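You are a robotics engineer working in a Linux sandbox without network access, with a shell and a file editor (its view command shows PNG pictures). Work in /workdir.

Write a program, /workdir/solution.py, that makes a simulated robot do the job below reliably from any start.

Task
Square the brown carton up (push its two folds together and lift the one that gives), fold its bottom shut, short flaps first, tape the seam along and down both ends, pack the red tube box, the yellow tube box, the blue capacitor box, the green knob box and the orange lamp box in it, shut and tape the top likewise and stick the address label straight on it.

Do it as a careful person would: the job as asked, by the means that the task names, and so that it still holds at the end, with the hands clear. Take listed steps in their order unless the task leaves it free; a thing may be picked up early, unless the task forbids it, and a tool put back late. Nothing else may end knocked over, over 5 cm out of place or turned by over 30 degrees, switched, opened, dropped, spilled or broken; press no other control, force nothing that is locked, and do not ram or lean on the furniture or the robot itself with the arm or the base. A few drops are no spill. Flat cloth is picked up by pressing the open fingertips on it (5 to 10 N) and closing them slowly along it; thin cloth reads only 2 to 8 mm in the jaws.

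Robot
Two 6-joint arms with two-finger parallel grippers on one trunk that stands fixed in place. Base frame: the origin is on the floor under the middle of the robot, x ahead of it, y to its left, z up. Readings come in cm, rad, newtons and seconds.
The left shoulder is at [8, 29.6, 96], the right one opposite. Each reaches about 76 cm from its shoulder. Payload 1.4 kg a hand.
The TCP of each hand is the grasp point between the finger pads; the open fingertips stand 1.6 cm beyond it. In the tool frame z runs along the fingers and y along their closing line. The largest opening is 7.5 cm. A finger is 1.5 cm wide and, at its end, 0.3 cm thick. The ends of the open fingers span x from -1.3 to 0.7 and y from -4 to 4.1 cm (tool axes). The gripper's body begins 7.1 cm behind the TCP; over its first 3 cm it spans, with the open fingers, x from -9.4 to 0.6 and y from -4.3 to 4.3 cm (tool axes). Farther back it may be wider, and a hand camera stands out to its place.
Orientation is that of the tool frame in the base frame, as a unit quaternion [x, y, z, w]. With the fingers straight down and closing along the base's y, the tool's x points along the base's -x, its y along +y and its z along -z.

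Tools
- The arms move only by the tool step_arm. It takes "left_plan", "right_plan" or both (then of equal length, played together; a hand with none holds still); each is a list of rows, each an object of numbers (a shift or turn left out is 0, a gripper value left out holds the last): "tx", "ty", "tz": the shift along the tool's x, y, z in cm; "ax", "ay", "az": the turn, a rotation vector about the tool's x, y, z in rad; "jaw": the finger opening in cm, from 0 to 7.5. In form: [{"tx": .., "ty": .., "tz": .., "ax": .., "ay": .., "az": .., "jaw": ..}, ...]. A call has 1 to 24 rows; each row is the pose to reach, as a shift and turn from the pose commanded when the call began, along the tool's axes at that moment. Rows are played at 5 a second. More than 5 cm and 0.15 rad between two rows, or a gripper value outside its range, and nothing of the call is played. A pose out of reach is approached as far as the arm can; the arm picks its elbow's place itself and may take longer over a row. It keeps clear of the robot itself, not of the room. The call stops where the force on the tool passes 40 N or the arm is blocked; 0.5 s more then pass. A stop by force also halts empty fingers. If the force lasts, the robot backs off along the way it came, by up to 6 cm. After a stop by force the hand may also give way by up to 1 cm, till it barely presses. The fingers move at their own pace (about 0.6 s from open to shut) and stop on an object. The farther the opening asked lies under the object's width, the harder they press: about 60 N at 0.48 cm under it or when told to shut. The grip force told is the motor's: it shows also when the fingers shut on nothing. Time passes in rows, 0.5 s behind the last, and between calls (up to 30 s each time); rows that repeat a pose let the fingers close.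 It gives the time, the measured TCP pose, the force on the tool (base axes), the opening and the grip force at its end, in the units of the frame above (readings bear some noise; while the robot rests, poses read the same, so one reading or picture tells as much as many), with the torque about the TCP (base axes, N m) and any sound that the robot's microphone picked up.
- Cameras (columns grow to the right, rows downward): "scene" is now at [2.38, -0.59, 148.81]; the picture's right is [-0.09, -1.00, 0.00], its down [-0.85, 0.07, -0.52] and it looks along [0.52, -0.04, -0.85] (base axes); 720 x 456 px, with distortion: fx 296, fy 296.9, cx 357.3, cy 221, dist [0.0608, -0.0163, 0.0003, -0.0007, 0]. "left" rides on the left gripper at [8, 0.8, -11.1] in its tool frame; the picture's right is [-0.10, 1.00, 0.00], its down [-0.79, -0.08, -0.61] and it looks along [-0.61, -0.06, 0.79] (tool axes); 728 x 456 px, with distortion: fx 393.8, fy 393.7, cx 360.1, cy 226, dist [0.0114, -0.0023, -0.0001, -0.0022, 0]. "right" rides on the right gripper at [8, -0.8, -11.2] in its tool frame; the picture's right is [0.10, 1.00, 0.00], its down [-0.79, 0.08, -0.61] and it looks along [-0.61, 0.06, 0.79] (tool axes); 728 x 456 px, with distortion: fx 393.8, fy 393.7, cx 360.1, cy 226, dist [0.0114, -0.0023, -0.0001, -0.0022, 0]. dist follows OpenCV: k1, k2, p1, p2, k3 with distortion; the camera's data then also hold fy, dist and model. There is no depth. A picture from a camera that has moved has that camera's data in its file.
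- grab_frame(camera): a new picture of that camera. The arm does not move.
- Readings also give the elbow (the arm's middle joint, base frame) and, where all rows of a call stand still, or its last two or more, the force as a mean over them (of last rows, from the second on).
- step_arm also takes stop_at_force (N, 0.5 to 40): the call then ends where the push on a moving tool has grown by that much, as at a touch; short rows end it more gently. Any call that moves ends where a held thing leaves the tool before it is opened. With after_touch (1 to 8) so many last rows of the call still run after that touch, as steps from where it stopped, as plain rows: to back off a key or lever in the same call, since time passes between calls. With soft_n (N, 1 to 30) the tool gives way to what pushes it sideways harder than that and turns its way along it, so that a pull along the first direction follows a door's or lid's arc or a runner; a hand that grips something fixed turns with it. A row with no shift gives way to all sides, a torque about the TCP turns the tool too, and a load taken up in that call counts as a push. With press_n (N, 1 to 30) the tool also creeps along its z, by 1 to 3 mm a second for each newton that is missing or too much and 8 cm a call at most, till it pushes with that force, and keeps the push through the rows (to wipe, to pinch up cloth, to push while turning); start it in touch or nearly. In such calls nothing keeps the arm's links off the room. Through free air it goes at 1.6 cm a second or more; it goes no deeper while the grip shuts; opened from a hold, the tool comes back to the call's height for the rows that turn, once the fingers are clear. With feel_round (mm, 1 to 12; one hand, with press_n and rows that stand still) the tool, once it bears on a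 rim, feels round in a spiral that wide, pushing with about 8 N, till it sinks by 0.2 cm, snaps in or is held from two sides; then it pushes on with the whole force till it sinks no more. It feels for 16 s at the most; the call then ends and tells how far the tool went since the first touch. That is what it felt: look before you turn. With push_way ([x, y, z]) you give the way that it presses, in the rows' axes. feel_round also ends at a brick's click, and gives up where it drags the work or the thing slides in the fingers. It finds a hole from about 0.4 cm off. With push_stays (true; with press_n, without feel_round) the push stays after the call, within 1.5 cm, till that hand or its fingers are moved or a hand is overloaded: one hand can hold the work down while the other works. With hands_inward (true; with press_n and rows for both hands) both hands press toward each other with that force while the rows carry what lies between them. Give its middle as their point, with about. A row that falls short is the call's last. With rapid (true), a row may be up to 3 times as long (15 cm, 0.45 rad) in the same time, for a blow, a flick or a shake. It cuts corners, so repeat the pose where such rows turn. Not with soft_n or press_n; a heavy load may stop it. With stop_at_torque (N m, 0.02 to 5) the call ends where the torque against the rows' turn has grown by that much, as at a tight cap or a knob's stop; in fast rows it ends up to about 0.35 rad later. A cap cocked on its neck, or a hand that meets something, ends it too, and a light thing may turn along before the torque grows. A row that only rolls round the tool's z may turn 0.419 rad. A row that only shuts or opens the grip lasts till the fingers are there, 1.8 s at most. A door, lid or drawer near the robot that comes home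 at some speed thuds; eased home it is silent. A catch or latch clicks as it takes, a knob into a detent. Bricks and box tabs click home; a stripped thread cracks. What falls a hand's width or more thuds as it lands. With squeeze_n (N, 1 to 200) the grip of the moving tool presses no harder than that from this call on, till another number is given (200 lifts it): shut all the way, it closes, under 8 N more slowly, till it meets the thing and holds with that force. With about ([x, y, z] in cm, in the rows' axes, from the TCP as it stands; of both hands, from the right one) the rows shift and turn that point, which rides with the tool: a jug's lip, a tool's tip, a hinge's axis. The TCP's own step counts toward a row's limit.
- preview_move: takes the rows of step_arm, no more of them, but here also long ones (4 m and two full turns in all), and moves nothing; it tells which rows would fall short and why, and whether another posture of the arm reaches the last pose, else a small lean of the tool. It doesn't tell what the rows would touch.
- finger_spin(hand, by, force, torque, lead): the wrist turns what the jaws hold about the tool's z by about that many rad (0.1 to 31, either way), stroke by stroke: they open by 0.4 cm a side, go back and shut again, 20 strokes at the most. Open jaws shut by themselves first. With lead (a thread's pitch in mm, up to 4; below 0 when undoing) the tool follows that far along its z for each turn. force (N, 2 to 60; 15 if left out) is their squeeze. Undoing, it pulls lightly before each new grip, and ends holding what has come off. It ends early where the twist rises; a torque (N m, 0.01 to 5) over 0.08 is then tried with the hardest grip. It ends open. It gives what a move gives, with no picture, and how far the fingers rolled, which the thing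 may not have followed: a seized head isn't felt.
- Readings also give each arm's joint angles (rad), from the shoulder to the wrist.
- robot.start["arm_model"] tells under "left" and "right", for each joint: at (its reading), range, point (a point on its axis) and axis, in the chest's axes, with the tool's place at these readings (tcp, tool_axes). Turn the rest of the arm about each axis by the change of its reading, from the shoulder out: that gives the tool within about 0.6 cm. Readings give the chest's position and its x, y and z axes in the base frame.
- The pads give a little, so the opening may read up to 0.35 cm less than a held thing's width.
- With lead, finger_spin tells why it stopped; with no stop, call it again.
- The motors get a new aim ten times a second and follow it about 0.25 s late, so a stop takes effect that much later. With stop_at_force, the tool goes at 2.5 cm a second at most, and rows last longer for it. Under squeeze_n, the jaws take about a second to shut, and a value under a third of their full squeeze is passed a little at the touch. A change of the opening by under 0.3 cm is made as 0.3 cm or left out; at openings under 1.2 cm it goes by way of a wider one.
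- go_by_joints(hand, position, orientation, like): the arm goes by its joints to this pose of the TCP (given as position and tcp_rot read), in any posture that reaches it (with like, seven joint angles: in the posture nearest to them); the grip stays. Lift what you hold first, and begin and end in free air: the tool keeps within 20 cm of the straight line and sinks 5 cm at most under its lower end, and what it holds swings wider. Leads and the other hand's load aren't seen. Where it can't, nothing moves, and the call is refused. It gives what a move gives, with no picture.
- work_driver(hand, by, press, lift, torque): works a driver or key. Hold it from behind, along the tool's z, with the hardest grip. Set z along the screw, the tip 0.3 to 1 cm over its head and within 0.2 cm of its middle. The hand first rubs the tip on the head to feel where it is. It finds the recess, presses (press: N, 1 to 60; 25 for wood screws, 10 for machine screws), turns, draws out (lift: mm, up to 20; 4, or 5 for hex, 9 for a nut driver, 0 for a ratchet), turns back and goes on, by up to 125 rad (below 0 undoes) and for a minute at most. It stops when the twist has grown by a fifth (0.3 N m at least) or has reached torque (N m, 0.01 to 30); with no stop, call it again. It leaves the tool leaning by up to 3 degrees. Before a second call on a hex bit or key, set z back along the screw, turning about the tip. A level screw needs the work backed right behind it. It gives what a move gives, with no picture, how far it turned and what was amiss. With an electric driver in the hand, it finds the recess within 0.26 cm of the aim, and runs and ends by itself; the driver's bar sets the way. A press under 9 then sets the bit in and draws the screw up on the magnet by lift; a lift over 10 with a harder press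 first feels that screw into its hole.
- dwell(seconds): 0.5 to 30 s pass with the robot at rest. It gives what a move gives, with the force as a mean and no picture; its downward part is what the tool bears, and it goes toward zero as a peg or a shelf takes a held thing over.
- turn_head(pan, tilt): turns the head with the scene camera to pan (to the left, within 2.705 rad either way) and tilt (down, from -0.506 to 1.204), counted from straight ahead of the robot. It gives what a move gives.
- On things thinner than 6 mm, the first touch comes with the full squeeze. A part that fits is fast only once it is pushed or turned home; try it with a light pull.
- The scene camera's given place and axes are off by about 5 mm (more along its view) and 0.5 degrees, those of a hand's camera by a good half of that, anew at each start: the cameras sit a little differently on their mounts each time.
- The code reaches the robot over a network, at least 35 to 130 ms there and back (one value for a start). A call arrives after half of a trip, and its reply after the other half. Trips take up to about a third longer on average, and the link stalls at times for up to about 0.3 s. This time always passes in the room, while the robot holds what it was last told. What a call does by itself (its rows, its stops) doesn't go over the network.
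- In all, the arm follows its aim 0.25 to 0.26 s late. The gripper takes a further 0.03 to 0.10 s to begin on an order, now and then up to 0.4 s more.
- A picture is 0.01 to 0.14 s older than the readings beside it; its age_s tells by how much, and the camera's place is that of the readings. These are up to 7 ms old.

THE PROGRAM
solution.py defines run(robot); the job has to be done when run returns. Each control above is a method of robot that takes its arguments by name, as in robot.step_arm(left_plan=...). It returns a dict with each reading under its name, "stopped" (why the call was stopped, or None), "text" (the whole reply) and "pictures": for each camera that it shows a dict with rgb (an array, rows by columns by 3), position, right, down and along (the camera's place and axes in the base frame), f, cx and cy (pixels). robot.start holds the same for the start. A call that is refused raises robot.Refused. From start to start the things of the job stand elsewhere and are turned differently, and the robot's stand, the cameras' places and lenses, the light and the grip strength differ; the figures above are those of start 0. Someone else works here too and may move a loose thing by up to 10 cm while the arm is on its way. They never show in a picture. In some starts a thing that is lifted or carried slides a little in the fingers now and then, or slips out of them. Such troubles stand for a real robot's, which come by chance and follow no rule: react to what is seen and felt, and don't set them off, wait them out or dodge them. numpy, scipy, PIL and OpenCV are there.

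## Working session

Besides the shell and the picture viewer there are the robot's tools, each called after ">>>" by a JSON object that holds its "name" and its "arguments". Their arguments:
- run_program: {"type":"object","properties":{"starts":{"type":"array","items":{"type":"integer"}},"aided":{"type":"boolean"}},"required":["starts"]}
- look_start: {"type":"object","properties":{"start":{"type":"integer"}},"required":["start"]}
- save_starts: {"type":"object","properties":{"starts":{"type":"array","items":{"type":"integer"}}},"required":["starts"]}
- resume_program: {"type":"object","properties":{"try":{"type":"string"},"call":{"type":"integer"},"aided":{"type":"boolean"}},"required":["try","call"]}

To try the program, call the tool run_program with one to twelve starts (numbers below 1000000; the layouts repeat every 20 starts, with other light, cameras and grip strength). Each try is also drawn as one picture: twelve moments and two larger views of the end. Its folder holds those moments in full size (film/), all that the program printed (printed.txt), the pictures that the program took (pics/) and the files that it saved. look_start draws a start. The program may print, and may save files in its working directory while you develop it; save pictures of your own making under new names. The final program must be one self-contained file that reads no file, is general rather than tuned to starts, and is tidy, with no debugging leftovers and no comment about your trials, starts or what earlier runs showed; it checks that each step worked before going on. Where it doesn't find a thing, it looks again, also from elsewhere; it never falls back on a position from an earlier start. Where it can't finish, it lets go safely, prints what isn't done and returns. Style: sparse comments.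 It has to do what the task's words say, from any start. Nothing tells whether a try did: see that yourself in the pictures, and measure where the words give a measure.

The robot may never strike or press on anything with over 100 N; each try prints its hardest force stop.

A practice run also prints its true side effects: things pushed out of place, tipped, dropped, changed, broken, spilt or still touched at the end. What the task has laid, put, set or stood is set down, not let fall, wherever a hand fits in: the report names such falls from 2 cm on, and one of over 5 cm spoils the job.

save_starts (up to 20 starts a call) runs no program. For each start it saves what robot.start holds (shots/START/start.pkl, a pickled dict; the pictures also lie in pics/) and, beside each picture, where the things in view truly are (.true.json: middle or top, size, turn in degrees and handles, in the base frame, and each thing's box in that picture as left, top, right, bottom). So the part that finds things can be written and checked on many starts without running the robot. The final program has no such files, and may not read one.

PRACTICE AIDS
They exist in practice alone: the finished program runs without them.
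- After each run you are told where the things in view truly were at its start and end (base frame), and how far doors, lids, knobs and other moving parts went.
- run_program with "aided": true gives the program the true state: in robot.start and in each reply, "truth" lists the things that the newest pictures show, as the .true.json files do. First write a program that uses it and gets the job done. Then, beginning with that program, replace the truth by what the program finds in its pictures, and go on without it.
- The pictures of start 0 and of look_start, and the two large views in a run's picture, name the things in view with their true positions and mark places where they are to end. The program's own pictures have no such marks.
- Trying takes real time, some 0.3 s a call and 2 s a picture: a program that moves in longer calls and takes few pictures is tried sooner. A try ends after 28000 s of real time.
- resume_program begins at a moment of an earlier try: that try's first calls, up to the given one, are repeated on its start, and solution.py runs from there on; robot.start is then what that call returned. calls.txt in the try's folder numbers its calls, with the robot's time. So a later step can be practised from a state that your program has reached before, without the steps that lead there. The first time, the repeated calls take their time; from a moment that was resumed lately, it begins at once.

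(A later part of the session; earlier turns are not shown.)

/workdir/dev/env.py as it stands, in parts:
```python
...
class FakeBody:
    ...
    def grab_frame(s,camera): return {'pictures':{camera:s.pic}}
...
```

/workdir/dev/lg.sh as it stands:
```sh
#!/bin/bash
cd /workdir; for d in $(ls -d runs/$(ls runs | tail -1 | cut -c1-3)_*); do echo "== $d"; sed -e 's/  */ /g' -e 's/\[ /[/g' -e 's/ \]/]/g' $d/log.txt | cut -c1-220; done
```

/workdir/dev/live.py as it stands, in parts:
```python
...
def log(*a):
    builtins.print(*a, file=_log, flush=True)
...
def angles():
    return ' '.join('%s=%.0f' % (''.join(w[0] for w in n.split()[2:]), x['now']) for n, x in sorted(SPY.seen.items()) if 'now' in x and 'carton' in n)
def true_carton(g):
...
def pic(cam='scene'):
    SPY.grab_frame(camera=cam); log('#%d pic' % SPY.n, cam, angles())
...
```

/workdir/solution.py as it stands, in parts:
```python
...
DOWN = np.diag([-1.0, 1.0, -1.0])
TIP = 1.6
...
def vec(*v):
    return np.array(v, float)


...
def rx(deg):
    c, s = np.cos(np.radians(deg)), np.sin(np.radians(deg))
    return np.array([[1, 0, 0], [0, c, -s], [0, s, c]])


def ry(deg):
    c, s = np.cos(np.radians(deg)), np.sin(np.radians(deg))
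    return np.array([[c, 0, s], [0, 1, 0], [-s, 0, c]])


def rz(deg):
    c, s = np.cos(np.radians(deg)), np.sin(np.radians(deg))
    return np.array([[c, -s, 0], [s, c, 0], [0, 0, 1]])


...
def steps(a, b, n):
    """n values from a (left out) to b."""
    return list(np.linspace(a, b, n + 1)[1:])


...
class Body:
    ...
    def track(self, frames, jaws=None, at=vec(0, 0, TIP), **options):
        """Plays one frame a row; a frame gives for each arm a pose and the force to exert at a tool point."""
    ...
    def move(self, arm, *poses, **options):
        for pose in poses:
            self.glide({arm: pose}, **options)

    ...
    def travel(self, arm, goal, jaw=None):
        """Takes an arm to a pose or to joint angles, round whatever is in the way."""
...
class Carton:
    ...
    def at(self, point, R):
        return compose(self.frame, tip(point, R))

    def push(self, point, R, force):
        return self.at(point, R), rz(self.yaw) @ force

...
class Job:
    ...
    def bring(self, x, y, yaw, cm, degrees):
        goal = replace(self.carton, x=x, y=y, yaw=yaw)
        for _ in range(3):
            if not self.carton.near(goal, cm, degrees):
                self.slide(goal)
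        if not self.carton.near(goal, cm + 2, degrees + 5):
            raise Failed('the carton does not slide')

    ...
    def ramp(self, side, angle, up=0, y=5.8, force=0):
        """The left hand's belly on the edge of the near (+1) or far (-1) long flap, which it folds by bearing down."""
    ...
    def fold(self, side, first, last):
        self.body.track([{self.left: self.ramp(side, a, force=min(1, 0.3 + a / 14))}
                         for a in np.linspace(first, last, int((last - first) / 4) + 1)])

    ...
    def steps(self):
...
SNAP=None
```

```bash
cd /workdir; dev/lg.sh
```

```text
== runs/062_start11
#45 t=125 park_gun
#49 gun right [56.3 -36.6 9.8] 0.64 err [-0.7 0. 0. -0.2] tilt 0
#58 grip [-8.1 -2.8 0.2] turn [0. -8.6 0.] 0.17 err [-1.9 0. -1.3] [-11.1 -2.7 -0.3] w 2.18
#65 t=169 square_up
#65 t=169 put_aside orange
#70 orange right [44.6 -35.9 76.1] 0.98 err [0.1 0.6 0. 0.1] tilt 0
#83 t=199 put_aside blue
#87 blue left [48.3 35.9 -81.8] 0.98 err [-0.6 0.5 0. 0.2] tilt 0
#100 t=231 put_aside red
#105 red left [44.7 25.5 -8.7] 1.00 err [-0.2 0.2 0. 0.3] tilt 0
#122 carton flat 0 [43.8 4.2 2.5] moved [0. 0. 0.] 0.80 err [-0.3 0.3 1.5] z 74.2 tilt 0 bbf=0 rbf=-0 rw=2
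#122 t=274 stroke 8
#136 carton flat 0 [40.5 -0.2 -0.9] moved [-0.5 -0.2 -0.9] 0.79 err [-0.5 0.3 1.1] z 74.2 tilt 0 bbf=0 bw=178 rbf=-0 rw=2
#137 carton flat 0 [40.5 -0.2 -0.9] moved [0. 0. 0.] 0.80 err [-0.5 0.3 1.1] z 74.2 tilt 0 bbf=0 bw=178 rbf=-0 rw=2
#149 STOP square_up:1034 stopped in row 5 (left hand): the force on the tool passed its limit at 40 N (the readings are from after the stop); the commanded pose is now the measured one | [-2.5 -0.8 0.4] [-1.7 0.4 -0.4]
#149 PRINT Trying again: stopped in row 5 (left hand): the force on the tool passed its limit at 40 N (the readings are from after the stop); the commanded pose is now the measured one
#149 t=340 recover
#154 t=355 square_up
#155 carton flat 0 [40.6 -1. -1.] moved [0.1 -0.8 -0.1] 0.80 err [-0.4 0.2 1.] z 74.2 tilt 0 bbf=0 btf=0 bw=178 rbf=-0 rtf=-0 rw=2
#155 t=355 stroke 8
#167 carton flat 0 [40.7 -0. 1.3] moved [-0.3 -0. 1.3] 0.78 err [-0.5 0.3 1.3] z 74.2 tilt 0 bbf=0 bw=178 rbf=-0 rw=2
#168 carton flat 0 [40.8 -0. 1.3] moved [0.1 0. 0.] 0.81 err [-0.4 0.3 1.3] z 74.2 tilt 0 bbf=0 bw=178 rbf=-0 rw=2
#194 carton flat 0 [42.2 -2.6 0.7] moved [1.4 -2.6 -0.6] 0.24 err [-0.4 -8.5 0.7] z 74.2 tilt 0 bbf=0 btf=0 bw=90 lbf=0 ltf=0 lw=90 rbf=-0 rtf=-0 rw=90
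#194 carton lying 0 [42.6 6.5 1.] moved [1.8 6.5 -0.2] 0.75 err [0. 0.6 1.] z 74.2 tilt 0 bbf=0 btf=0 bw=90 lbf=0 ltf=0 lw=90 rbf=-0 rtf=-0 rw=90
#195 carton lying 0 [42.4 6. -1.7] moved [1.6 6. -2.9] 0.59 err [-0.2 0.1 -1.7] z 74.2 tilt 0 bbf=0 btf=0 bw=90 lbf=0 ltf=0 lw=90 rbf=-0 rtf=-0 rw=90
#195 t=455 turn_bottom_up
#195 t=455 tumble inverted 4 90
#210 carton inverted 4 [41.3 0.2 1.4] moved [0.3 0.2 1.4] 0.76 err [-0. 0.2 0.4] z 92.1 tilt 90 bbf=0 bw=92 fbf=0 lbf=0 lw=88 rbf=-0 rtf=-0 rw=88
#210 carton lying 0 [46.1 0.5 2.3] moved [3.7 -5.5 3.9] 0.55 err [13.4 0.7 2.3] z 87.6 tilt 90 bbf=0 bw=92 fbf=0 lbf=0 lw=88 rbf=-0 rtf=-0 rw=88
#210 carton inverted 4 [41.3 0.3 2.] moved [-0. 0.1 0.6] 0.74 err [-0. 0.3 1.] z 92.1 tilt 90 bbf=0 bw=92 fbf=0 lbf=0 lw=88 rbf=-0 rtf=-0 rw=88
#210 t=513 seal
#210 t=513 bend_short_flaps
#225 carton inverted 2 [41. 0.6 1.7] moved [-0.3 0.4 0.3] 0.66 err [0. 0.3 -0.3] z 92.1 tilt 90 bbf=0 bw=92 fbf=0 lbf=72 lw=88 rbf=75 rtf=-0 rw=88
#225 carton inverted 4 [41. 0.8 2.8] moved [-0.3 0.6 1.4] 0.60 err [0. 0.5 0.8] z 92.1 tilt 90 bbf=0 bw=92 fbf=0 lbf=72 lw=88 rbf=75 rtf=-0 rw=88
#225 carton inverted 2 [41. 0.6 1.7] moved [0. 0. -0.] 0.66 err [0. 0.3 -0.3] z 92.1 tilt 90 bbf=0 bw=92 fbf=0 lbf=72 lw=88 rbf=75 rtf=-0 rw=88
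#225 t=572 shut
#225 t=572 slide
#237 carton inverted 2 [38.5 -3.3 22.1] moved [-1. -0.3 3.1] 0.65 err [0.2 0.2 1.1] z 92.1 tilt 90 bbf=0 bw=92 fbf=0 lbf=72 lw=88 rbf=75 rtf=-0 rw=88
#266 carton inverted 0 [38. -8. 18.2] moved [-0.4 -4.7 -3.9] 0.49 err [0.7 -0.5 2.2] z 92.3 tilt 88 bbf=10 bw=92 fbf=90 ftf=0 lbf=90 ltf=5 lw=88 rbf=92
#266 t=695 strip
#272 gun right [54.2 -53.3 -105.7] 0.05 err [-0.1 -13.2 0. -170.7] tilt 0
#272 t=710 search gun
#280 gun right [54.4 -40.5 65.] 0.44 err [0. -0.4 0. -0.] tilt 0
#290 grip [-8.1 -2.8 0.8] turn [0. -3. 0.] 0.18 err [-0.7 -0.4 -1.6] [-12.4 -2.4 1.1] w 2.18
#304 grip [-8.2 -2.8 0.9] turn [-0. -0.8 0.] 0.22 err [-0.1 0.1 -1.3] [-13.1 -2.8 0.8] w 2.18
#315 carton inverted 0 [39.9 -0.8 5.8] moved [1.9 7.2 -12.4] 0.13 err [5.7 -9.2 0.8] z 87.1 tilt 88 bbf=10 bw=92 fbf=53 lbf=89 ltf=3 lw=88 rbf=88 rw=88
#315 carton inverted 0 [39.1 8.7 4.8] moved [1. 16.7 -13.4] 0.45 err [4.8 0.3 -0.2] z 87.1 tilt 88 bbf=10 bw=92 fbf=53 lbf=89 ltf=3 lw=88 rbf=88 rw=88
#315 PRINT Stopped: the tape did not take
script:1676 | seal:1494 | strip:1488
#316 pic scene bbf=10 bw=92 fbf=53 lbf=89 ltf=3 lw=88 rbf=88 rw=88
END #316 t=822 real 626
```

```bash
cd /workdir; d=runs/062_start11; ls $d $d/film | head -80 | tr '\n' ' '; sed -n '138,150p;168,190p;238,266p' $d/where.txt | sed -e 's/  */ /g' -e 's/\[ /[/g' -e 's/ \]/]/g' -e 's/-0\. /0 /g' -e 's/\. / /g'; sed -n 1030,1036p solution.py
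```

```text
runs/062_start11: calls.txt film film.png log.txt p005_scene.pkl p009_left.pkl p012_left.pkl p014_left.pkl p017_left.pkl p020_left.pkl p023_left.pkl p029_right.pkl p032_right.pkl p034_right.pkl p037_right.pkl p040_right.pkl p043_right.pkl p049_right.pkl p058_right.pkl p070_right.pkl p087_left.pkl p105_left.pkl p122_scene.pkl p136_scene.pkl p137_scene.pkl p155_scene.pkl p167_scene.pkl p168_scene.pkl p194_scene.pkl p195_scene.pkl p210_scene.pkl p225_scene.pkl p237_scene.pkl p266_scene.pkl p272_right.pkl p276_scene.pkl p280_right.pkl p290_right.pkl p304_right.pkl p315_scene.pkl p316_scene.pkl pics printed.txt snap_045_park_gun.pkl snap_065_square_up.pkl snap_154_square_up.pkl snap_195_turn_bottom_up.pkl snap_210_seal.pkl snap_225_shut.pkl snap_266_strip.pkl solution.py where.txt  runs/062_start11/film: 00_0s.png 01_38s.png 02_99s.png 03_158s.png 04_251s.png 05_315s.png 06_431s.png 07_513s.png 08_603s.png 09_683s.png 10_807s.png 11_822s.png 138 320 square_up:1023 L [40.6 13.4 79.8] e[-0.1 0.1 -0.2] f[1 0 3.] w0.00 R [37.9 -30 116.7] e[-1 -0.4 1.5] f[1 2 4.] w0.00
139 326 square_up:1024 L [40.5 13.1 79.8] e[-0.2 -0.2 -0.2] f[1 1 2.] w0.00 R [39.2 -30.3 80.6] e[-0.9 0.4 0.6] f[-6 5 0.] w0.00
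140 327 square_up:1024 L [40.5 13.1 79.8] e[-0.2 -0.2 -0.2] f[1 2 4.] w0.00 R [38.7 -30.2 79.6] e[-1.3 0.5 -0.4] f[-4 3 0.] w0.00
141 329 square_up:1025 L [40.6 13.1 74.2] e[-0.1 -0.2 0.] f[2 0 2.] w0.00 R [40 -30.6 74.2] e[-0.1 0.1 -0.] f[1 1 3.] w0.00
142 330 square_up:1026 L [40.6 13.1 74.1] e[-0.1 -0.2 -0.1] f[2 2 7.] w0.00 R [40 -30.7 73.9] e[-0.1 0 -0.3] f[0 2 5.] w0.00
143 332 square_up:1028 L [40.8 13.1 74.1] e[0.1 1.1 0.2] f[-7 8 8.] w0.00 R [39.6 -30.4 74.3] e[-0.5 0.3 -0.2] f[4 -2 -5.] w0.00
144 333 square_up:1029 L [40.7 13 74.1] e[0 1 0.2] f[-7 7 7.] w0.00 R [40.5 -30.9 74.5] e[0.5 -0.2 -0.] f[0 1 -3.] w0.00
145 334 square_up:1029 L [40.7 13 74.1] e[0 1 0.2] f[-7 8 8.] w0.00 R [39.9 -30.8 74.4] e[-0.2 -0.1 -0.1] f[6 -2 -4.] w0.00
146 335 square_up:1030 L [40.7 13 74.1] e[0 1 0.2] f[-7 8 7.] w0.00 R [40.2 -29 74.6] e[0.1 -0.1 0.1] f[6 -4 -4.] w0.00
147 337 square_up:1031 L [40.7 12.9 74.1] e[0 0.9 0.2] f[-4 13 12.] w0.00 R [40 -27.8 75.1] e[-0.1 1.1 0.6] f[3 -5 -3.] w0.00
148 338 square_up:1033 L [40.7 12.9 74.1] e[0 0.9 0.2] f[-4 13 13.] w0.00 R [39.4 -26.6 77.8] e[-0.6 2.3 1.3] f[-2 -1 -4.] w0.00
149 340 square_up:1034 L [41 12 74.2] e[0.3 0 0.3] f[-2 -1 0.] w0.00 R [39 -25.1 78.7] e[-1.1 3.8 2.2] f[-2 0 -0.] w0.00
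150 342 recover:835 L [40.7 13.9 82.1] e[0.2 0.3 0.1] f[-1 -1 -4.] w0.00 R [39 -25.2 78.6] e[0 -0.1 -0.1] f[-1 2 -0.] w0.00
168 385 lay_out/look/shoot:698 L [36.7 30.6 120.4] e[-0.1 0.3 1.1] f[1 -2 4.] w0.00 R [37.8 -29.5 116.6] e[-1.1 0.1 1.3] f[1 2 4.] w0.00
169 391 square_up:1023 L [40.3 14.2 79.7] e[-0.3 0.7 -0.3] f[2 2 3.] w0.00 R [37.8 -29.7 116.4] e[-1.1 0 1.2] f[0 2 3.] w0.00
170 396 square_up:1024 L [40.4 14 79.8] e[-0.2 0.5 -0.2] f[0 0 2.] w0.00 R [42.3 -30.9 82.2] e[0.8 -0.4 2.2] f[-6 5 0.] w0.00
171 397 square_up:1024 L [40.4 14 79.8] e[-0.2 0.5 -0.2] f[2 1 3.] w0.00 R [41.5 -30.7 80.] e[0 -0.2 -0.] f[-5 4 1.] w0.00
172 400 square_up:1025 L [40.1 14 74.2] e[-0.4 0.5 0.] f[0 2 4.] w0.00 R [41.5 -30.8 74.2] e[0 -0.3 -0.] f[2 0 2.] w0.00
173 401 square_up:1026 L [40.1 14.1 74.1] e[-0.4 0.6 -0.1] f[0 3 8.] w0.00 R [41.6 -30.8 73.9] e[0.1 -0.4 -0.3] f[-1 2 5.] w0.00
174 402 square_up:1028 L [40.7 13.2 74.2] e[0.2 1 0.3] f[-8 5 6.] w0.00 R [41.2 -30.7 74.2] e[-0.3 -0.2 -0.2] f[5 -1 -5.] w0.00
175 403 square_up:1029 L [40.7 13.2 74.2] e[0.2 1 0.3] f[-6 5 6.] w0.00 R [41.7 -30.5 74.7] e[0.3 0 0.2] f[-1 1 -5.] w0.00
176 404 square_up:1029 L [40.7 13.2 74.2] e[0.2 1 0.2] f[-7 5 6.] w0.00 R [41.6 -30.7 74.3] e[0.1 -0.2 -0.2] f[1 0 2.] w0.00
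177 406 square_up:1030 L [40.8 13.2 74.2] e[0.2 1 0.3] f[-7 4 6.] w0.00 R [41.5 -28.9 74.3] e[0.1 -0.2 -0.2] f[5 -5 -4.] w0.00
178 408 square_up:1031 L [40.7 13.1 74.2] e[0.2 0.9 0.3] f[-4 11 12.] w0.00 R [41.4 -27.6 74.8] e[-0.1 1.1 0.3] f[5 -6 -3.] w0.00
179 409 square_up:1033 L [40.7 13.1 74.2] e[0.2 1 0.3] f[-5 11 12.] w0.00 R [41 -27.5 76.9] e[-0.4 1.2 0.4] f[-1 -4 -4.] w0.00
180 411 square_up:1034 L [40.6 13 74.2] e[0.1 0.8 0.3] f[-4 19 13.] w0.00 R [40.8 -27.1 77.3] e[-0.7 1.6 0.8] f[0 -10 -4.] w0.00
181 417 square_up:1039 L [40.6 13.1 74.1] e[0.1 0.9 0.2] f[-4 9 10.] w0.00 R [41.7 -16.5 90.3] e[0.6 -4.4 -0.5] f[0 -6 1.] w0.00
182 419 square_up:1039 L [40.7 13.1 74.2] e[0.1 0.9 0.2] f[-5 8 11.] w0.00 R [41.5 -11.1 91.5] e[0.5 1.1 0.6] f[2 -3 -0.] w0.00
183 420 square_up:1040 L [40.7 13.2 74.2] e[0.2 1 0.2] f[-7 7 11.] w0.00 R [41.7 -11.4 91.3] e[0.6 0.8 0.5] f[2 -1 4.] w0.00
184 422 square_up:1041 L [40.7 13.2 74.2] e[0.2 1 0.2] f[-6 6 7.] w0.00 R [41.6 -11.4 91.3] e[0.5 0.7 0.4] f[2 -3 6.] w0.00
185 424 square_up:1043 L [40.3 16.2 77.9] e[-0.2 0.4 -0.1] f[-1 -2 -5.] w0.00 R [41.6 -11.4 91.3] e[0.6 0.7 0.5] f[2 -2 6.] w0.00
186 426 square_up:1044 L [40.6 22.2 90.2] e[0.3 0.4 0.2] f[-1 -1 -4.] w0.00 R [41.6 -11.4 91.3] e[0.6 0.7 0.4] f[2 -1 6.] w0.00
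187 431 square_up/rest:825 L [36.8 30.4 120.4] e[-0.1 0.2 1.1] f[1 0 3.] w0.00 R [41.6 -11.4 91.2] e[0.6 0.7 0.4] f[2 -1 5.] w0.00
188 436 square_up:1046 L [36.8 30.7 120.4] e[-0.1 0.4 1.1] f[0 3 3.] w0.00 R [41.9 4.1 84.3] e[1.2 0 1.9] f[-6 -8 12.] w0.00
189 441 square_up:1047 L [36.8 30.6 120.3] e[-0.1 0.4 1.] f[1 2 3.] w0.00 R [42 4.3 84.2] e[1.3 0.2 1.9] f[-4 -8 13.] w0.00
190 446 square_up:1048 L [36.8 30.6 120.2] e[-0.1 0.4 0.9] f[0 2 2.] w0.00 R [41.1 -18 88.9] e[-0.2 3.6 2.] f[-1 1 3.] w0.00
238 616 seal/shut:1348 L [36.7 30.6 120.4] e[-0.2 0.4 1.1] f[1 -2 -2.] w0.00 R [38.5 -29.7 115.6] e[-0.4 0 0.4] f[3 -2 5.] w6.02
239 622 seal/shut:1348 L [43.9 18.3 104.6] e[0.9 2.4 0.8] f[0 0 3.] w0.00 R [38.5 -29.6 115.5] e[-0.4 0.1 0.3] f[3 -2 3.] w6.02
240 623 seal/shut:1348 L [43.6 16.5 103.6] e[0.5 0.7 -0.3] f[0 0 3.] w0.00 R [38.5 -29.6 115.5] e[-0.4 0.1 0.3] f[1 -4 4.] w6.02
241 628 seal/shut:1349 L [43.6 16.4 103.7] e[0.5 0.5 -0.2] f[1 1 3.] w0.00 R [38.4 -29.6 115.5] e[-0.5 0.1 0.3] f[2 -2 4.] w0.00
242 633 seal/shut:1349 L [43.6 16.4 103.7] e[0.5 0.5 -0.2] f[1 0 4.] w0.00 R [36.6 -15.4 106.6] e[-1.8 -5.6 4.] f[-5 -2 -6.] w0.00
243 636 seal/shut:1349 L [43.5 16.4 103.6] e[0.5 0.5 -0.3] f[0 0 4.] w0.00 R [38.4 -9.8 102.1] e[0 0 -0.6] f[-6 -1 -2.] w0.00
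244 638 seal/shut:1350 L [43.5 16.3 103.6] e[0.5 0.5 -0.3] f[1 1 3.] w0.00 R [33.2 1.7 98.9] e[0 0 -0.8] f[9 2 1.] w0.00
245 640 seal/shut:1351 L [43.5 16.3 103.5] e[0.4 0.5 -0.3] f[0 1 3.] w0.00 R [33.1 1.5 90.8] e[-0.2 -0.1 -1.] f[1 -1 8.] w0.00
246 643 seal/shut:1352 L [47.1 6.8 102.3] e[0.2 0.4 -0.6] f[-6 3 -2.] w0.00 R [33.1 1.5 90.7] e[-0.2 -0.2 -1.1] f[0 0 7.] w0.00
247 644 seal/shut:1352 L [47.1 6.8 99.7] e[0.2 0.4 -0.5] f[0 1 3.] w0.00 R [33 1.4 90.7] e[-0.2 -0.2 -1.2] f[0 0 7.] w0.00
248 648 seal/shut/fold:1340 L [43.8 5.9 100.] e[3 2 3.1] f[2 8 13.] w0.00 R [32.9 1.3 90.6] e[-0.4 -0.3 -1.3] f[-1 -1 7.] w0.00
249 649 seal/shut:1354 L [43.2 5 99.7] e[2.4 1.1 2.8] f[1 4 11.] w0.00 R [33 1.4 94.8] e[0.3 0 -0.4] f[-1 -1 -4.] w0.00
250 652 seal/shut:1354 L [43.1 4.9 99.7] e[2.3 1 2.8] f[1 4 12.] w0.00 R [40.9 -18.6 96.2] e[0.1 -0.1 -0.5] f[-8 2 -2.] w0.00
251 654 seal/shut/fold:1340 L [42.7 3.9 99.8] e[3.4 0.6 6.9] f[0 7 17.] w0.00 R [40.7 -18.6 96.3] e[-0.2 -0.1 -0.4] f[-8 3 -3.] w0.00
252 660 seal/shut:1357 L [42.6 3.8 99.7] e[3.3 0.5 6.8] f[-1 5 14.] w0.00 R [43.2 -8.2 96.1] e[-0.2 -0.5 -0.5] f[9 1 2.] w0.00
253 661 seal/shut:1357 L [42.5 3.8 99.5] e[3.2 0.4 6.7] f[-1 5 15.] w0.00 R [43.4 -7.8 96.2] e[-0.1 -0.1 -0.5] f[8 0 3.] w0.00
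254 663 seal/shut:1358 L [40.3 3.2 94.3] e[1 -0.1 1.5] f[1 -1 7.] w0.00 R [41.6 -8.8 89.6] e[-1.8 -1.1 -3.4] f[0 1 5.] w0.00
255 664 seal/shut:1359 L [40.2 3.3 97.7] e[0.9 -0.1 1.8] f[0 0 -3.] w0.00 R [41.6 -9 89.4] e[-1.9 -1.3 -3.6] f[0 0 4.] w0.00
256 666 seal/shut:1359 L [36.1 13 98.6] e[0.6 0.2 0.8] f[4 -2 -0.] w0.00 R [41.7 -9 89.4] e[-1.8 -1.3 -3.6] f[0 0 5.] w0.00
257 671 seal/shut:1360 L [25.8 9.7 99.1] e[4 2.5 -3.7] f[0 2 -4.] w0.00 R [41.7 -9 89.3] e[-1.8 -1.3 -3.7] f[0 0 5.] w0.00
258 674 seal/shut:1360 L [22.2 7.6 103.3] e[0.3 0.4 0.5] f[1 3 -5.] w0.00 R [41.7 -9 89.3] e[-1.8 -1.3 -3.7] f[0 1 3.] w0.00
259 677 seal/shut:1361 L [26.3 -2 102.6] e[0.6 0.2 -0.3] f[-3 4 -4.] w0.00 R [41.6 -9 89.3] e[-1.9 -1.2 -3.8] f[0 0 5.] w0.00
260 678 seal/shut:1361 L [26.8 -2.6 101.2] e[1.1 -0.4 1.] f[2 0 7.] w0.00 R [41.6 -9 89.3] e[-1.9 -1.3 -3.8] f[0 0 4.] w0.00
261 683 seal/shut/fold:1340 L [33.4 -0.5 100.] e[0.1 -1.4 7.2] f[-2 -2 19.] w0.00 R [42.5 -9 88.9] e[-1 -1.3 -4.2] f[2 1 2.] w0.00
262 685 seal/shut/hold:1371 L [33.7 1.4 92.4] e[0.5 0.6 -0.4] f[4 -4 8.] w0.00 R [41.9 -9.1 88.6] e[-1.6 -1.3 -4.4] f[0 0 2.] w0.00
263 687 seal/shut:1364 L [33.7 1.4 92.4] e[0.5 0.6 -0.5] f[3 -2 9.] w0.00 R [43.6 -12.6 98.7] e[0.1 0.1 -0.4] f[-7 2 -3.] w0.00
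264 693 shut/look/rest:825 L [33.7 1.5 92.4] e[0.5 0.6 -0.5] f[4 -3 8.] w0.00 R [40.8 -25.7 110.9] e[1.9 4 -4.3] f[3 1 6.] w0.00
265 695 shut/look/rest:825 L [33.7 1.4 92.4] e[0.5 0.6 -0.5] f[3 -3 9.] w0.00 R [38.4 -29.4 115.7] e[-0.5 0.3 0.5] f[1 1 5.] w0.00
266 695 shut/look/shoot:698 L [33.7 1.4 92.4] e[0.5 0.6 -0.5] f[3 -3 9.] w0.00 R [38.4 -29.4 115.7] e[-0.5 0.3 0.5] f[1 1 5.] w0.00
        body.move(right, hand(right, b + 0.1, z)[0], speed=0.4)
        body.press({left: W @ vec(0, -6, -6), right: W @ vec(0, 6, 0)})
        y = placed(inverse(c.base), right.tip)[1]
        body.track([{right: hand(right, b + 0.1, z + h, 6)} for h in steps(0, 2, 5)])
        body.press({left: W @ vec(0, -14, -8), right: W @ vec(0, 14, 0)})
        frames = []
        for angle in steps(7.5, 85, 31):
```

View /workdir/runs/062_start11/film.png

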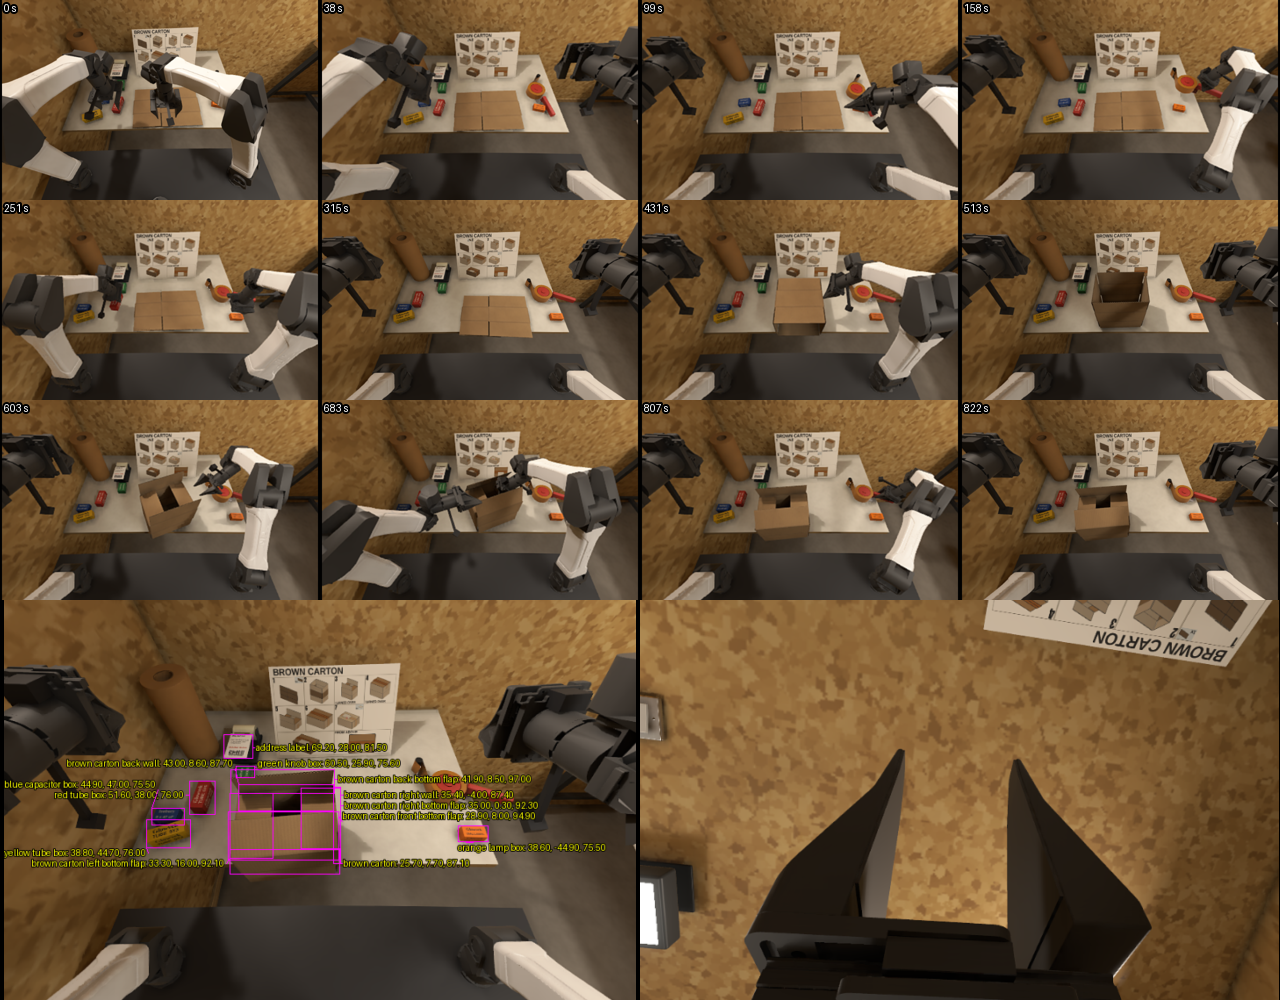

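```bash
cd /workdir; cut -c1-170 runs/042_start10/log.txt | head -40; grep -n -i -A12 "tshort" runs/055_start10/log.txt | cut -c1-170 | head -30; cat dev/e32.py | head -60
```

```text
#101  L tip [47.4  5.6 99.4] err [0.4 0.4 0.2] [0. 0. 1.] f [9. 1. 6.] w 0.00
   far 24 CARTON ([32.7, -5.8, 87.6], -70.0, 90) bbf=16.1 bw=92.4 fbf=-1.5 ftf=3.2 lbf=106.5 ltf=0.0 lw=87.6 rbf=108.2 rw=87.6
      centre [40.7 -2.9 92.6]
#103  L tip [44.9  4.6 98.7] err [0.9 0.4 1.7] [-1. -3.  2.] f [5. 2. 8.] w 0.00
   far 52 CARTON ([32.7, -5.8, 87.6], -70.0, 90) bbf=35.9 btf=-0.7 bw=92.4 fbf=-1.5 ftf=3.3 lbf=106.8 ltf=0.0 lw=87.6 rbf=108.3 rw=87.6
      centre [40.7 -2.9 92.6]
   holder out CARTON ([32.7, -5.9, 87.6], -70.0, 90) bbf=36.4 bw=92.3 fbf=-1.5 lbf=83.1 ltf=0.0 lw=87.7 rbf=88.6 rtf=-0.0 rw=87.7
      centre [40.7 -3.  92.6]
#107  L tip [43.   3.6 94.8] err [ 0.2 -0.1  0.3] [-1. -0. -0.] f [3. 2. 8.] w 0.00
   far 72 CARTON ([33.4, -5.8, 87.6], -70.0, 90) bbf=68.0 btf=2.9 bw=92.3 fbf=-1.4 lbf=87.6 ltf=0.0 lw=87.7 rbf=89.2 rw=87.7
      centre [41.4 -2.9 92.6]
#109  L tip [43.3  3.5 93.9] err [ 0.7 -0.1  1.1] [-1. -2.  0.] f [1. 2. 9.] w 0.00
   far 90 CARTON ([33.4, -5.8, 87.6], -70.0, 90) bbf=74.6 btf=2.9 bw=92.3 fbf=-1.4 lbf=88.3 ltf=0.0 lw=87.7 rbf=89.4 rw=87.7
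      centre [41.4 -2.9 92.6]
#113  R tip [46.  -7.4 93. ] err [-0.1  0.2 -0. ] [ 1. -0.  1.] f [ 1. -0. 12.] w 0.00
   left off CARTON ([33.3, -5.8, 87.6], -70.0, 90) bbf=90.3 bw=92.2 fbf=-1.4 lbf=90.0 lw=87.8 rbf=90.0 rtf=-0.0 rw=87.8
      centre [41.3 -2.9 92.6]
#119  L tip [33.2  0.2 99.5] err [ 0.1 -0.1  0.9] [-1. -1. -1.] f [-3.  1. 12.] w 0.00
   near 36 CARTON ([34.2, -5.6, 87.6], -70.0, 90) bbf=90.3 bw=92.1 fbf=20.4 ftf=-4.8 lbf=90.0 ltf=0.0 lw=87.9 rbf=90.0 rtf=-0.0 rw=87.9
      centre [42.2 -2.7 92.6]
#121  L tip [36.5  1.4 92.8] err [ 0.3 -0.  -0.1] [ 0. -0.  1.] f [ 1. -1.  7.] w 0.00
   near 90 CARTON ([33.0, -6.0, 87.6], -70.0, 90) bbf=90.3 bw=92.0 fbf=88.7 lbf=90.0 ltf=0.0 lw=88.0 rbf=90.0 rtf=-0.0 rw=88.0
      centre [41.  -3.1 92.6]
#123  L tip [36.5  1.5 92.3] err [ 0.2  0.1 -0.6] [-0.  2.  1.] f [ 2. -3. 13.] w 0.00
   pressed CARTON ([32.9, -6.0, 87.6], -70.0, 90) bbf=90.3 bw=92.0 fbf=90.3 lbf=90.0 ltf=0.0 lw=88.0 rbf=90.0 rtf=-0.0 rw=88.0
      centre [40.9 -3.1 92.6]
#125  L tip [36.4  1.5 92.2] err [ 0.2  0.1 -0.6] [-0.  2.  1.] f [ 1. -3. 12.] w 0.00
   right off CARTON ([32.9, -6.0, 87.6], -70.0, 90) bbf=90.2 bw=92.0 fbf=90.3 ftf=4.2 lbf=90.0 ltf=0.0 lw=88.0 rbf=90.0 rw=88.0
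      centre [40.9 -3.1 92.6]
SNAP held call 130
35:SNAP tshort call 486
36-    CARTON ([29.3, -6.6, 79.2], 107.0, 90) btf=90 bw=92 ftf=90 ltf=90 rtf=90 rw=88
37-SNAP tshut call 513
38-    gun [51.3, -47.0, 76.9] 68.0 0 True
39-    gun [51.3, -47.0, 76.9] 68.0 0 True
40-    grip [-4.03 -1.77  0.13] 14.6 w 2.18
41-    grip [-4.08 -1.81 -0.55] 14.0 w 2.18
42-#534 heard: rip, snap, rip, rip
43-#535 heard: rip
44-#536 heard: rip, rip, rip, rip
45-#542 heard: rip, snap
46-True
47-#542  R tip [ 43.5 -15.9 114.7] err [0.  0.  0.2] [ 0. -1.  0.] f [ 1.  1. -9.] w 2.18
def hand(a, az, be, ro): return rz(a.sign * az) @ ry(-be) @ rz(a.sign * ro) @ DOWN
def run(robot):
    b = begin(robot); L, R = b.arms
    S = {'O': vec(41.3, -2.9, 92.65), 'psi': 19}
    def at(p, Q, F=None):
        W = rz(S['psi']); return tip(S['O'] + W @ p, W @ Q), None if F is None else W @ F
    def relook(tag, move=False):
        cstate(b, tag); c = b.robot.seen.get('brown carton')
        if not c: return
        W = rz(c['yaw'] + 90); O = vec(*c['centre'][:2], 92.65) + W @ vec(8.5, 0, 0); log('      centre', O.round(1))
        if move: S['O'], S['psi'] = O, c['yaw'] + 90
    QH = ry(-5) @ rx(42) @ rz(-90) @ DOWN
    def long(k, th, up=0, F=1, y=5.8, d=3.2):
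        Q = hand(L, 85, np.interp(th, [10, 50, 90], [42, 58, 72]), -90) if k > 0 else hand(L, 90, 70, np.interp(th, [20, 60], [62, 72]))
        s, c = np.sin(np.radians(th)), np.cos(np.radians(th))
        e = Q @ vec(-7.8, -2.1 * np.sign(Q[2, 1]), -7.1); al = np.arctan2(e[2], k * e[0]); sl = min(al, np.radians(90 - th))
        p = vec(k * (8.5 * s - 8.6 - d * np.cos(sl)), y, 8.5 * c + 0.2 + up - d * np.sin(sl))
        return at(p, Q, F * 4.4 / np.sin(sl + np.radians(max(th, 10))) * vec(k * np.sin(sl) * np.interp(th, [20, 50], [1, 0.3]), 0, -np.cos(sl)))
    def arc(k, t0, t1): track(b, [{L: long(k, t, F=min(1, 0.3 + t / 14))} for t in np.linspace(t0, t1, int(abs(t1 - t0) / 4) + 1)])
    b.swing({R: R.joints(*at(vec(-2.5, -6, 7), QH)[0]), L: L.joints(*long(-1, 0, 4, y=16)[0])}, {L: 0, R: 0})
    b.move(R, at(vec(-3, 6.5, 5), QH)[0], speed=2)
    track(b, [{R: at(vec(-3, 6.5, z), QH, vec(0, 0, -np.interp(z, [-0.8, 3], [3.5, 0])))} for z in np.linspace(5, -0.8, 8)])
    b.move(L, long(-1, 0, 3)[0], long(-1, 0, 0.3)[0], speed=1.2)
    for t0, t1 in ((0, 24), (24, 52)): arc(-1, t0, t1); show(b, L); relook('far %d' % t1)
    R.load = None; b.move(R, at(vec(-3.5, 6.5, 2.5), QH)[0], at(vec(-3.5, -15, 4), ry(-8) @ QH)[0], speed=2); relook('holder out')
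    for t0, t1 in ((52, 72), (72, 90)): arc(-1, t0, t1); show(b, L); relook('far %d' % t1)
    QR = hand(R, 70, 50, 0)
    b.move(R, at(vec(3, -6, 4), QR)[0])
    track(b, [{R: at(vec(3, -6, z), QR, vec(0, 0, -np.interp(z, [0.4, 2], [10, 0])))} for z in np.linspace(4, 0.4, 8)]); show(b, R)
    L.load = None; b.move(L, long(-1, 90, 3)[0], long(-1, 90, 5, y=16)[0], speed=2); relook('left off', True)
    b.swing({L: L.joints(*long(1, 0, 3, y=16)[0])}); b.move(L, long(1, 0, 3)[0], long(1, 0, 0.3)[0], speed=1.2)
    for t0, t1 in ((0, 36), (36, 90)): arc(1, t0, t1); show(b, L); relook('near %d' % t1)
    ramp(b, {L: [0, 0, -13]}, 4, vec(-3.5, 0, -1.5)); show(b, L); relook('pressed')
    R.load = None; b.shift(R, vec(0, -5, 6), speed=1.2); show(b, L); relook('right off')
    b.swing({R: HOME}); pic(b, 'left'); pic(b, 'scene')
    snap(b, 'held', truth=b.robot.truth)
```

```bash
cd /workdir; cat > dev/mk.sh <<'EOF'
#!/bin/bash
# mk.sh [-f] | [script-lines|file.py [snapfile]]
cd /workdir
if [ "$1" == "-f" ]; then cat src/[a-e]_*.py > solution.py
else { cat src/[a-d]_*.py dev/live.py; if [ -n "$2" ]; then echo "SNAP='$(base64 -w0 $2)'"; else echo SNAP=None; fi
 if [ -f "$1" ]; then cat $1; elif [ -n "$1" ]; then echo "def script(job):"; echo "    $1"; fi; } > solution.py; fi
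python3 -m py_compile solution.py
EOF
cat >> dev/live.py <<'EOF'
def diag(tag, cam='scene'):
    b = JOB.body; SPY.grab_frame(camera=cam); o = ''
    for a in b.arms:
        P1, R1 = a.target; o += ' %s e%s f%s' % (a.side[0].upper(), a.tip - P1 - TIP * R1[:, 2], a.force.round())
    log('#%d' % SPY.n, tag, o, true_carton(JOB.carton), angles())
EOF
cat > dev/x1.py <<'EOF'
def script(job):
    self=job; self.bring(*self.aslant, 2.5, 5)
    body, c, left, right = self.body, self.carton, self.left, self.right
    R = ry(-5) @ rx(42) @ rz(-90) @ DOWN
    body.travel(left, self.ramp(-1, 0, 4, y=16)[0], jaw=0)
    body.travel(right, c.at(vec(-2.5, -6, 10), R), jaw=0)
    body.move(right, c.at(vec(-3, 6.5, 7), R))
    body.track([{right: c.push(vec(-3, 6.5, z), R, -np.interp(z, [-0.8, 3], [3.5, 0]) * Z)} for z in steps(7, -0.8, 10)])
    diag('holder')
    body.move(left, self.ramp(-1, 0, 3)[0], self.ramp(-1, 0, 0.3)[0], speed=1.2)
    diag('on edge','left')
    for a,b in ((0,16),(16,32),(32,52)):
        self.fold(-1, a, b); diag('fold %d'%b)
    pic('left'); pic('right')
    for f in (1.4,1.8,2.2):
        body.track([{left: self.ramp(-1, 52, force=f)}]*3); diag('force %.1f'%f)
    pic('left')
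EOF
dev/mk.sh dev/x1.py runs/062_start11/snap_225_shut.pkl
```

```text
(no output)
```

>>> {"name": "resume_program", "arguments": {"try": "062_start11", "call": 225, "aided": true}}

```text
start 11: the program ran to its end; ended at 654 s after 39 calls; force stops 1, the hardest at 40 N; side effects: order carton left bottom is still touched; order carton back bottom is still touched; order carton right bottom is still touched; picture: runs/063_start11/film.png
truly, at the start (base frame, cm): brown carton middle [44.1, 3.9, 74.2], turned -89.0 degrees; red tube box middle [44.9, 25.3, 76.0], turned -99.0 degrees; brown carton inside top [39.6, 3.8, 82.8], turned -89.0 degrees; yellow tube box middle [37.7, 38.9, 76.0], turned -160.0 degrees; blue capacitor box middle [48.9, 35.4, 75.5], turned -172.0 degrees; green knob box middle [60.5, 25.9, 75.6], turned -89.0 degrees; orange lamp box middle [44.5, -36.5, 75.5], turned 166.0 degrees; address label middle [69.2, 28.0, 81.5], turned -92.0 degrees; brown carton front bottom flap middle [34.7, 3.6, 74.2], turned to 0.0 degrees (shut 90.0, open 0.0); brown carton back bottom flap middle [35.1, -13.3, 75.2], turned to 0.0 degrees (shut 90.0, open 0.0); brown carton left bottom flap middle [35.0, 7.2, 74.9], turned to 0.0 degrees (shut 90.0, open 0.0); brown carton left wall middle [44.0, 7.4, 74.9], turned to 2.0 degrees (shut 90.0, open 0.0); brown carton back wall middle [44.5, -13.1, 75.2], turned to 178.0 degrees (shut 90.0, open 0.0); brown carton left top flap middle [53.0, 7.6, 74.9], turned to 0.0 degrees (shut 90.0, open 0.0); brown carton front top flap middle [53.5, 4.1, 74.2], turned to 0.0 degrees (shut 90.0, open 0.0); brown carton back top flap middle [53.9, -12.9, 75.2], turned to 0.0 degrees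 (shut 90.0, open 0.0)
truly, at the end (base frame, cm): brown carton middle [30.4, -6.6, 87.6], turned -67.0 degrees; red tube box middle [51.6, 38.0, 76.0], turned -92.0 degrees; green knob box middle [60.5, 25.9, 75.6], turned -89.0 degrees; orange lamp box middle [38.6, -44.9, 75.5], turned 178.0 degrees; address label middle [69.2, 28.0, 81.5], turned -92.0 degrees; brown carton left bottom flap middle [35.2, 3.9, 90.8], turned to 110.6 degrees (shut 90.0, open 0.0); brown carton back bottom flap middle [43.1, -2.0, 94.7], turned to 62.9 degrees (shut 90.0, open 0.0); brown carton left wall middle [33.8, 7.7, 87.6], turned to 87.6 degrees (shut 90.0, open 0.0); brown carton front bottom flap middle [30.4, -6.6, 97.0], turned to 0.0 degrees (shut 90.0, open 0.0); brown carton back wall middle [46.6, -0.5, 87.7], turned to 92.4 degrees (shut 90.0, open 0.0); brown carton right bottom flap middle [41.8, -11.0, 90.7], turned to 111.9 degrees (shut 90.0, open 0.0); brown carton left top flap middle [33.8, 7.6, 78.6], turned to 0.0 degrees (shut 90.0, open 0.0); brown carton front top flap middle [30.4, -6.6, 78.3], turned to 0.2 degrees (shut 90.0, open 0.0); brown carton back top flap middle [46.5, -0.6, 78.3], turned to 1.4 degrees (shut 90.0, open 0.0); leaflet middle [80.0, -5.1, 87.3], turned -88.0 degrees
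truly, parts that move: brown carton front bottom flap turns from 90 (shut) to 0 (open) degrees: 0 at the start, 0 to 0 on the way, 0 at the end; brown carton back bottom flap turns from 90 (shut) to 0 (open) degrees: 0 at the start, 0 to 62.9 on the way, 62.9 at the end; brown carton left bottom flap turns from 90 (shut) to 0 (open) degrees: 0 at the start, 0 to 119.8 on the way, 110.6 at the end; brown carton left wall turns from 90 (shut) to 0 (open) degrees: 2 at the start, 2 to 135 on the way, 87.6 at the end; brown carton back wall turns from 90 (shut) to 0 (open) degrees: 178 at the start, 45 to 178 on the way, 92.4 at the end; brown carton left top flap turns from 90 (shut) to 0 (open) degrees: 0 at the start, 0 to 0 on the way, 0 at the end; brown carton front top flap turns from 90 (shut) to 0 (open) degrees: 0 at the start, -0.8 to 3.2 on the way, 0.2 at the end; brown carton back top flap turns from 90 (shut) to 0 (open) degrees: 0 at the start, -1.1 to 2.8 on the way, 1.4 at the end
Done.
```

```bash
cd /workdir; dev/lg.sh
```

```text
== runs/063_start11
#225 t=572 slide
#237 carton inverted 2 [38.4 -3.1 21.3] moved [-1.1 -0.1 2.3] 0.61 err [0.1 0.4 0.3] z 92.1 tilt 90 bbf=0 bw=92 fbf=0 ftf=1 lbf=72 lw=88 rbf=75
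#246 holder L e[0.4 0.4 -0.3] f[0. -0. 3.] R e[-0.1 -0.2 -1.1] f[-0. 0. 7.] err [0.1 0.4 0.3] z 92.1 tilt 90 bbf=-0 bw=92 fbf=0 ftf=1 lbf=109 ltf=0 lw=88 rbf=110
#249 on edge L e[0.1 0.4 -0.6] f[1. 1. 4.] R e[-0.1 -0.2 -1.2] f[-0. -1. 7.] err [0.1 0.4 0.3] z 92.1 tilt 90 bbf=-0 bw=92 fbf=0 ftf=1 lbf=109 ltf=0 lw=88 rbf=110
#251 fold 16 L e[-0.2 0.6 -0.5] f[9. 2. 6.] R e[-0.3 -0.2 -1.3] f[-1. -1. 5.] err [0.4 0.3 -0.7] z 92.2 tilt 90 bbf=14 btf=-0 bw=92 fbf=0 ftf=2 lbf=110 ltf=0 lw=88 rbf=112
#253 fold 32 L e[1.1 1.1 0.6] f[9. 2. 5.] R e[-0.4 -0.2 -1.3] f[-1. -1. 6.] err [0.5 0.3 -0.7] z 92.2 tilt 90 bbf=20 bw=92 fbf=0 ftf=3 lbf=110 ltf=0 lw=88 rbf=112
#255 fold 52 L e[2.9 1.7 2.9] f[4. 7. 10.] R e[-0.4 -0.3 -1.3] f[0. -2. 7.] err [0.4 0.3 -1.7] z 92.1 tilt 90 bbf=25 btf=-1 bw=92 fbf=0 ftf=3 lbf=110 ltf=0 lw=88 rbf=111
#256 pic left bbf=28 btf=-1 bw=92 fbf=0 ftf=3 lbf=110 ltf=0 lw=88 rbf=111
#257 pic right bbf=28 btf=-1 bw=92 fbf=0 ftf=3 lbf=110 ltf=0 lw=88 rbf=111
#259 force 1.4 L e[-0.1 0. -0.8] f[1. -1. 7.] R e[-0. -0.2 -1.4] f[-1. -0. 5.] err [0.1 0.1 -1.7] z 87.6 tilt 90 bbf=57 btf=1 bw=92 fbf=0 ftf=0 lbf=110 ltf=0 lw=88 rbf=112
#261 force 1.8 L e[-0.4 0.2 -1.6] f[2. -1. 8.] R e[-0. -0.2 -1.4] f[-0. -0. 5.] err [0.1 0.1 -1.7] z 87.6 tilt 90 bbf=60 btf=1 bw=92 fbf=0 ftf=0 lbf=110 ltf=0 lw=88 rbf=112
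#263 force 2.2 L e[-0.6 0.2 -2.] f[1. -1. 8.] R e[-0. -0.2 -1.4] f[-1. -0. 6.] err [0.1 0.1 -1.7] z 87.6 tilt 90 bbf=63 btf=1 bw=92 fbf=0 ftf=0 lbf=111 ltf=0 lw=88 rbf=112
#264 pic left bbf=63 btf=1 bw=92 fbf=0 ftf=0 lbf=111 ltf=0 lw=88 rbf=112
#264 PRINT Done.
END #264 t=654 real 63
```

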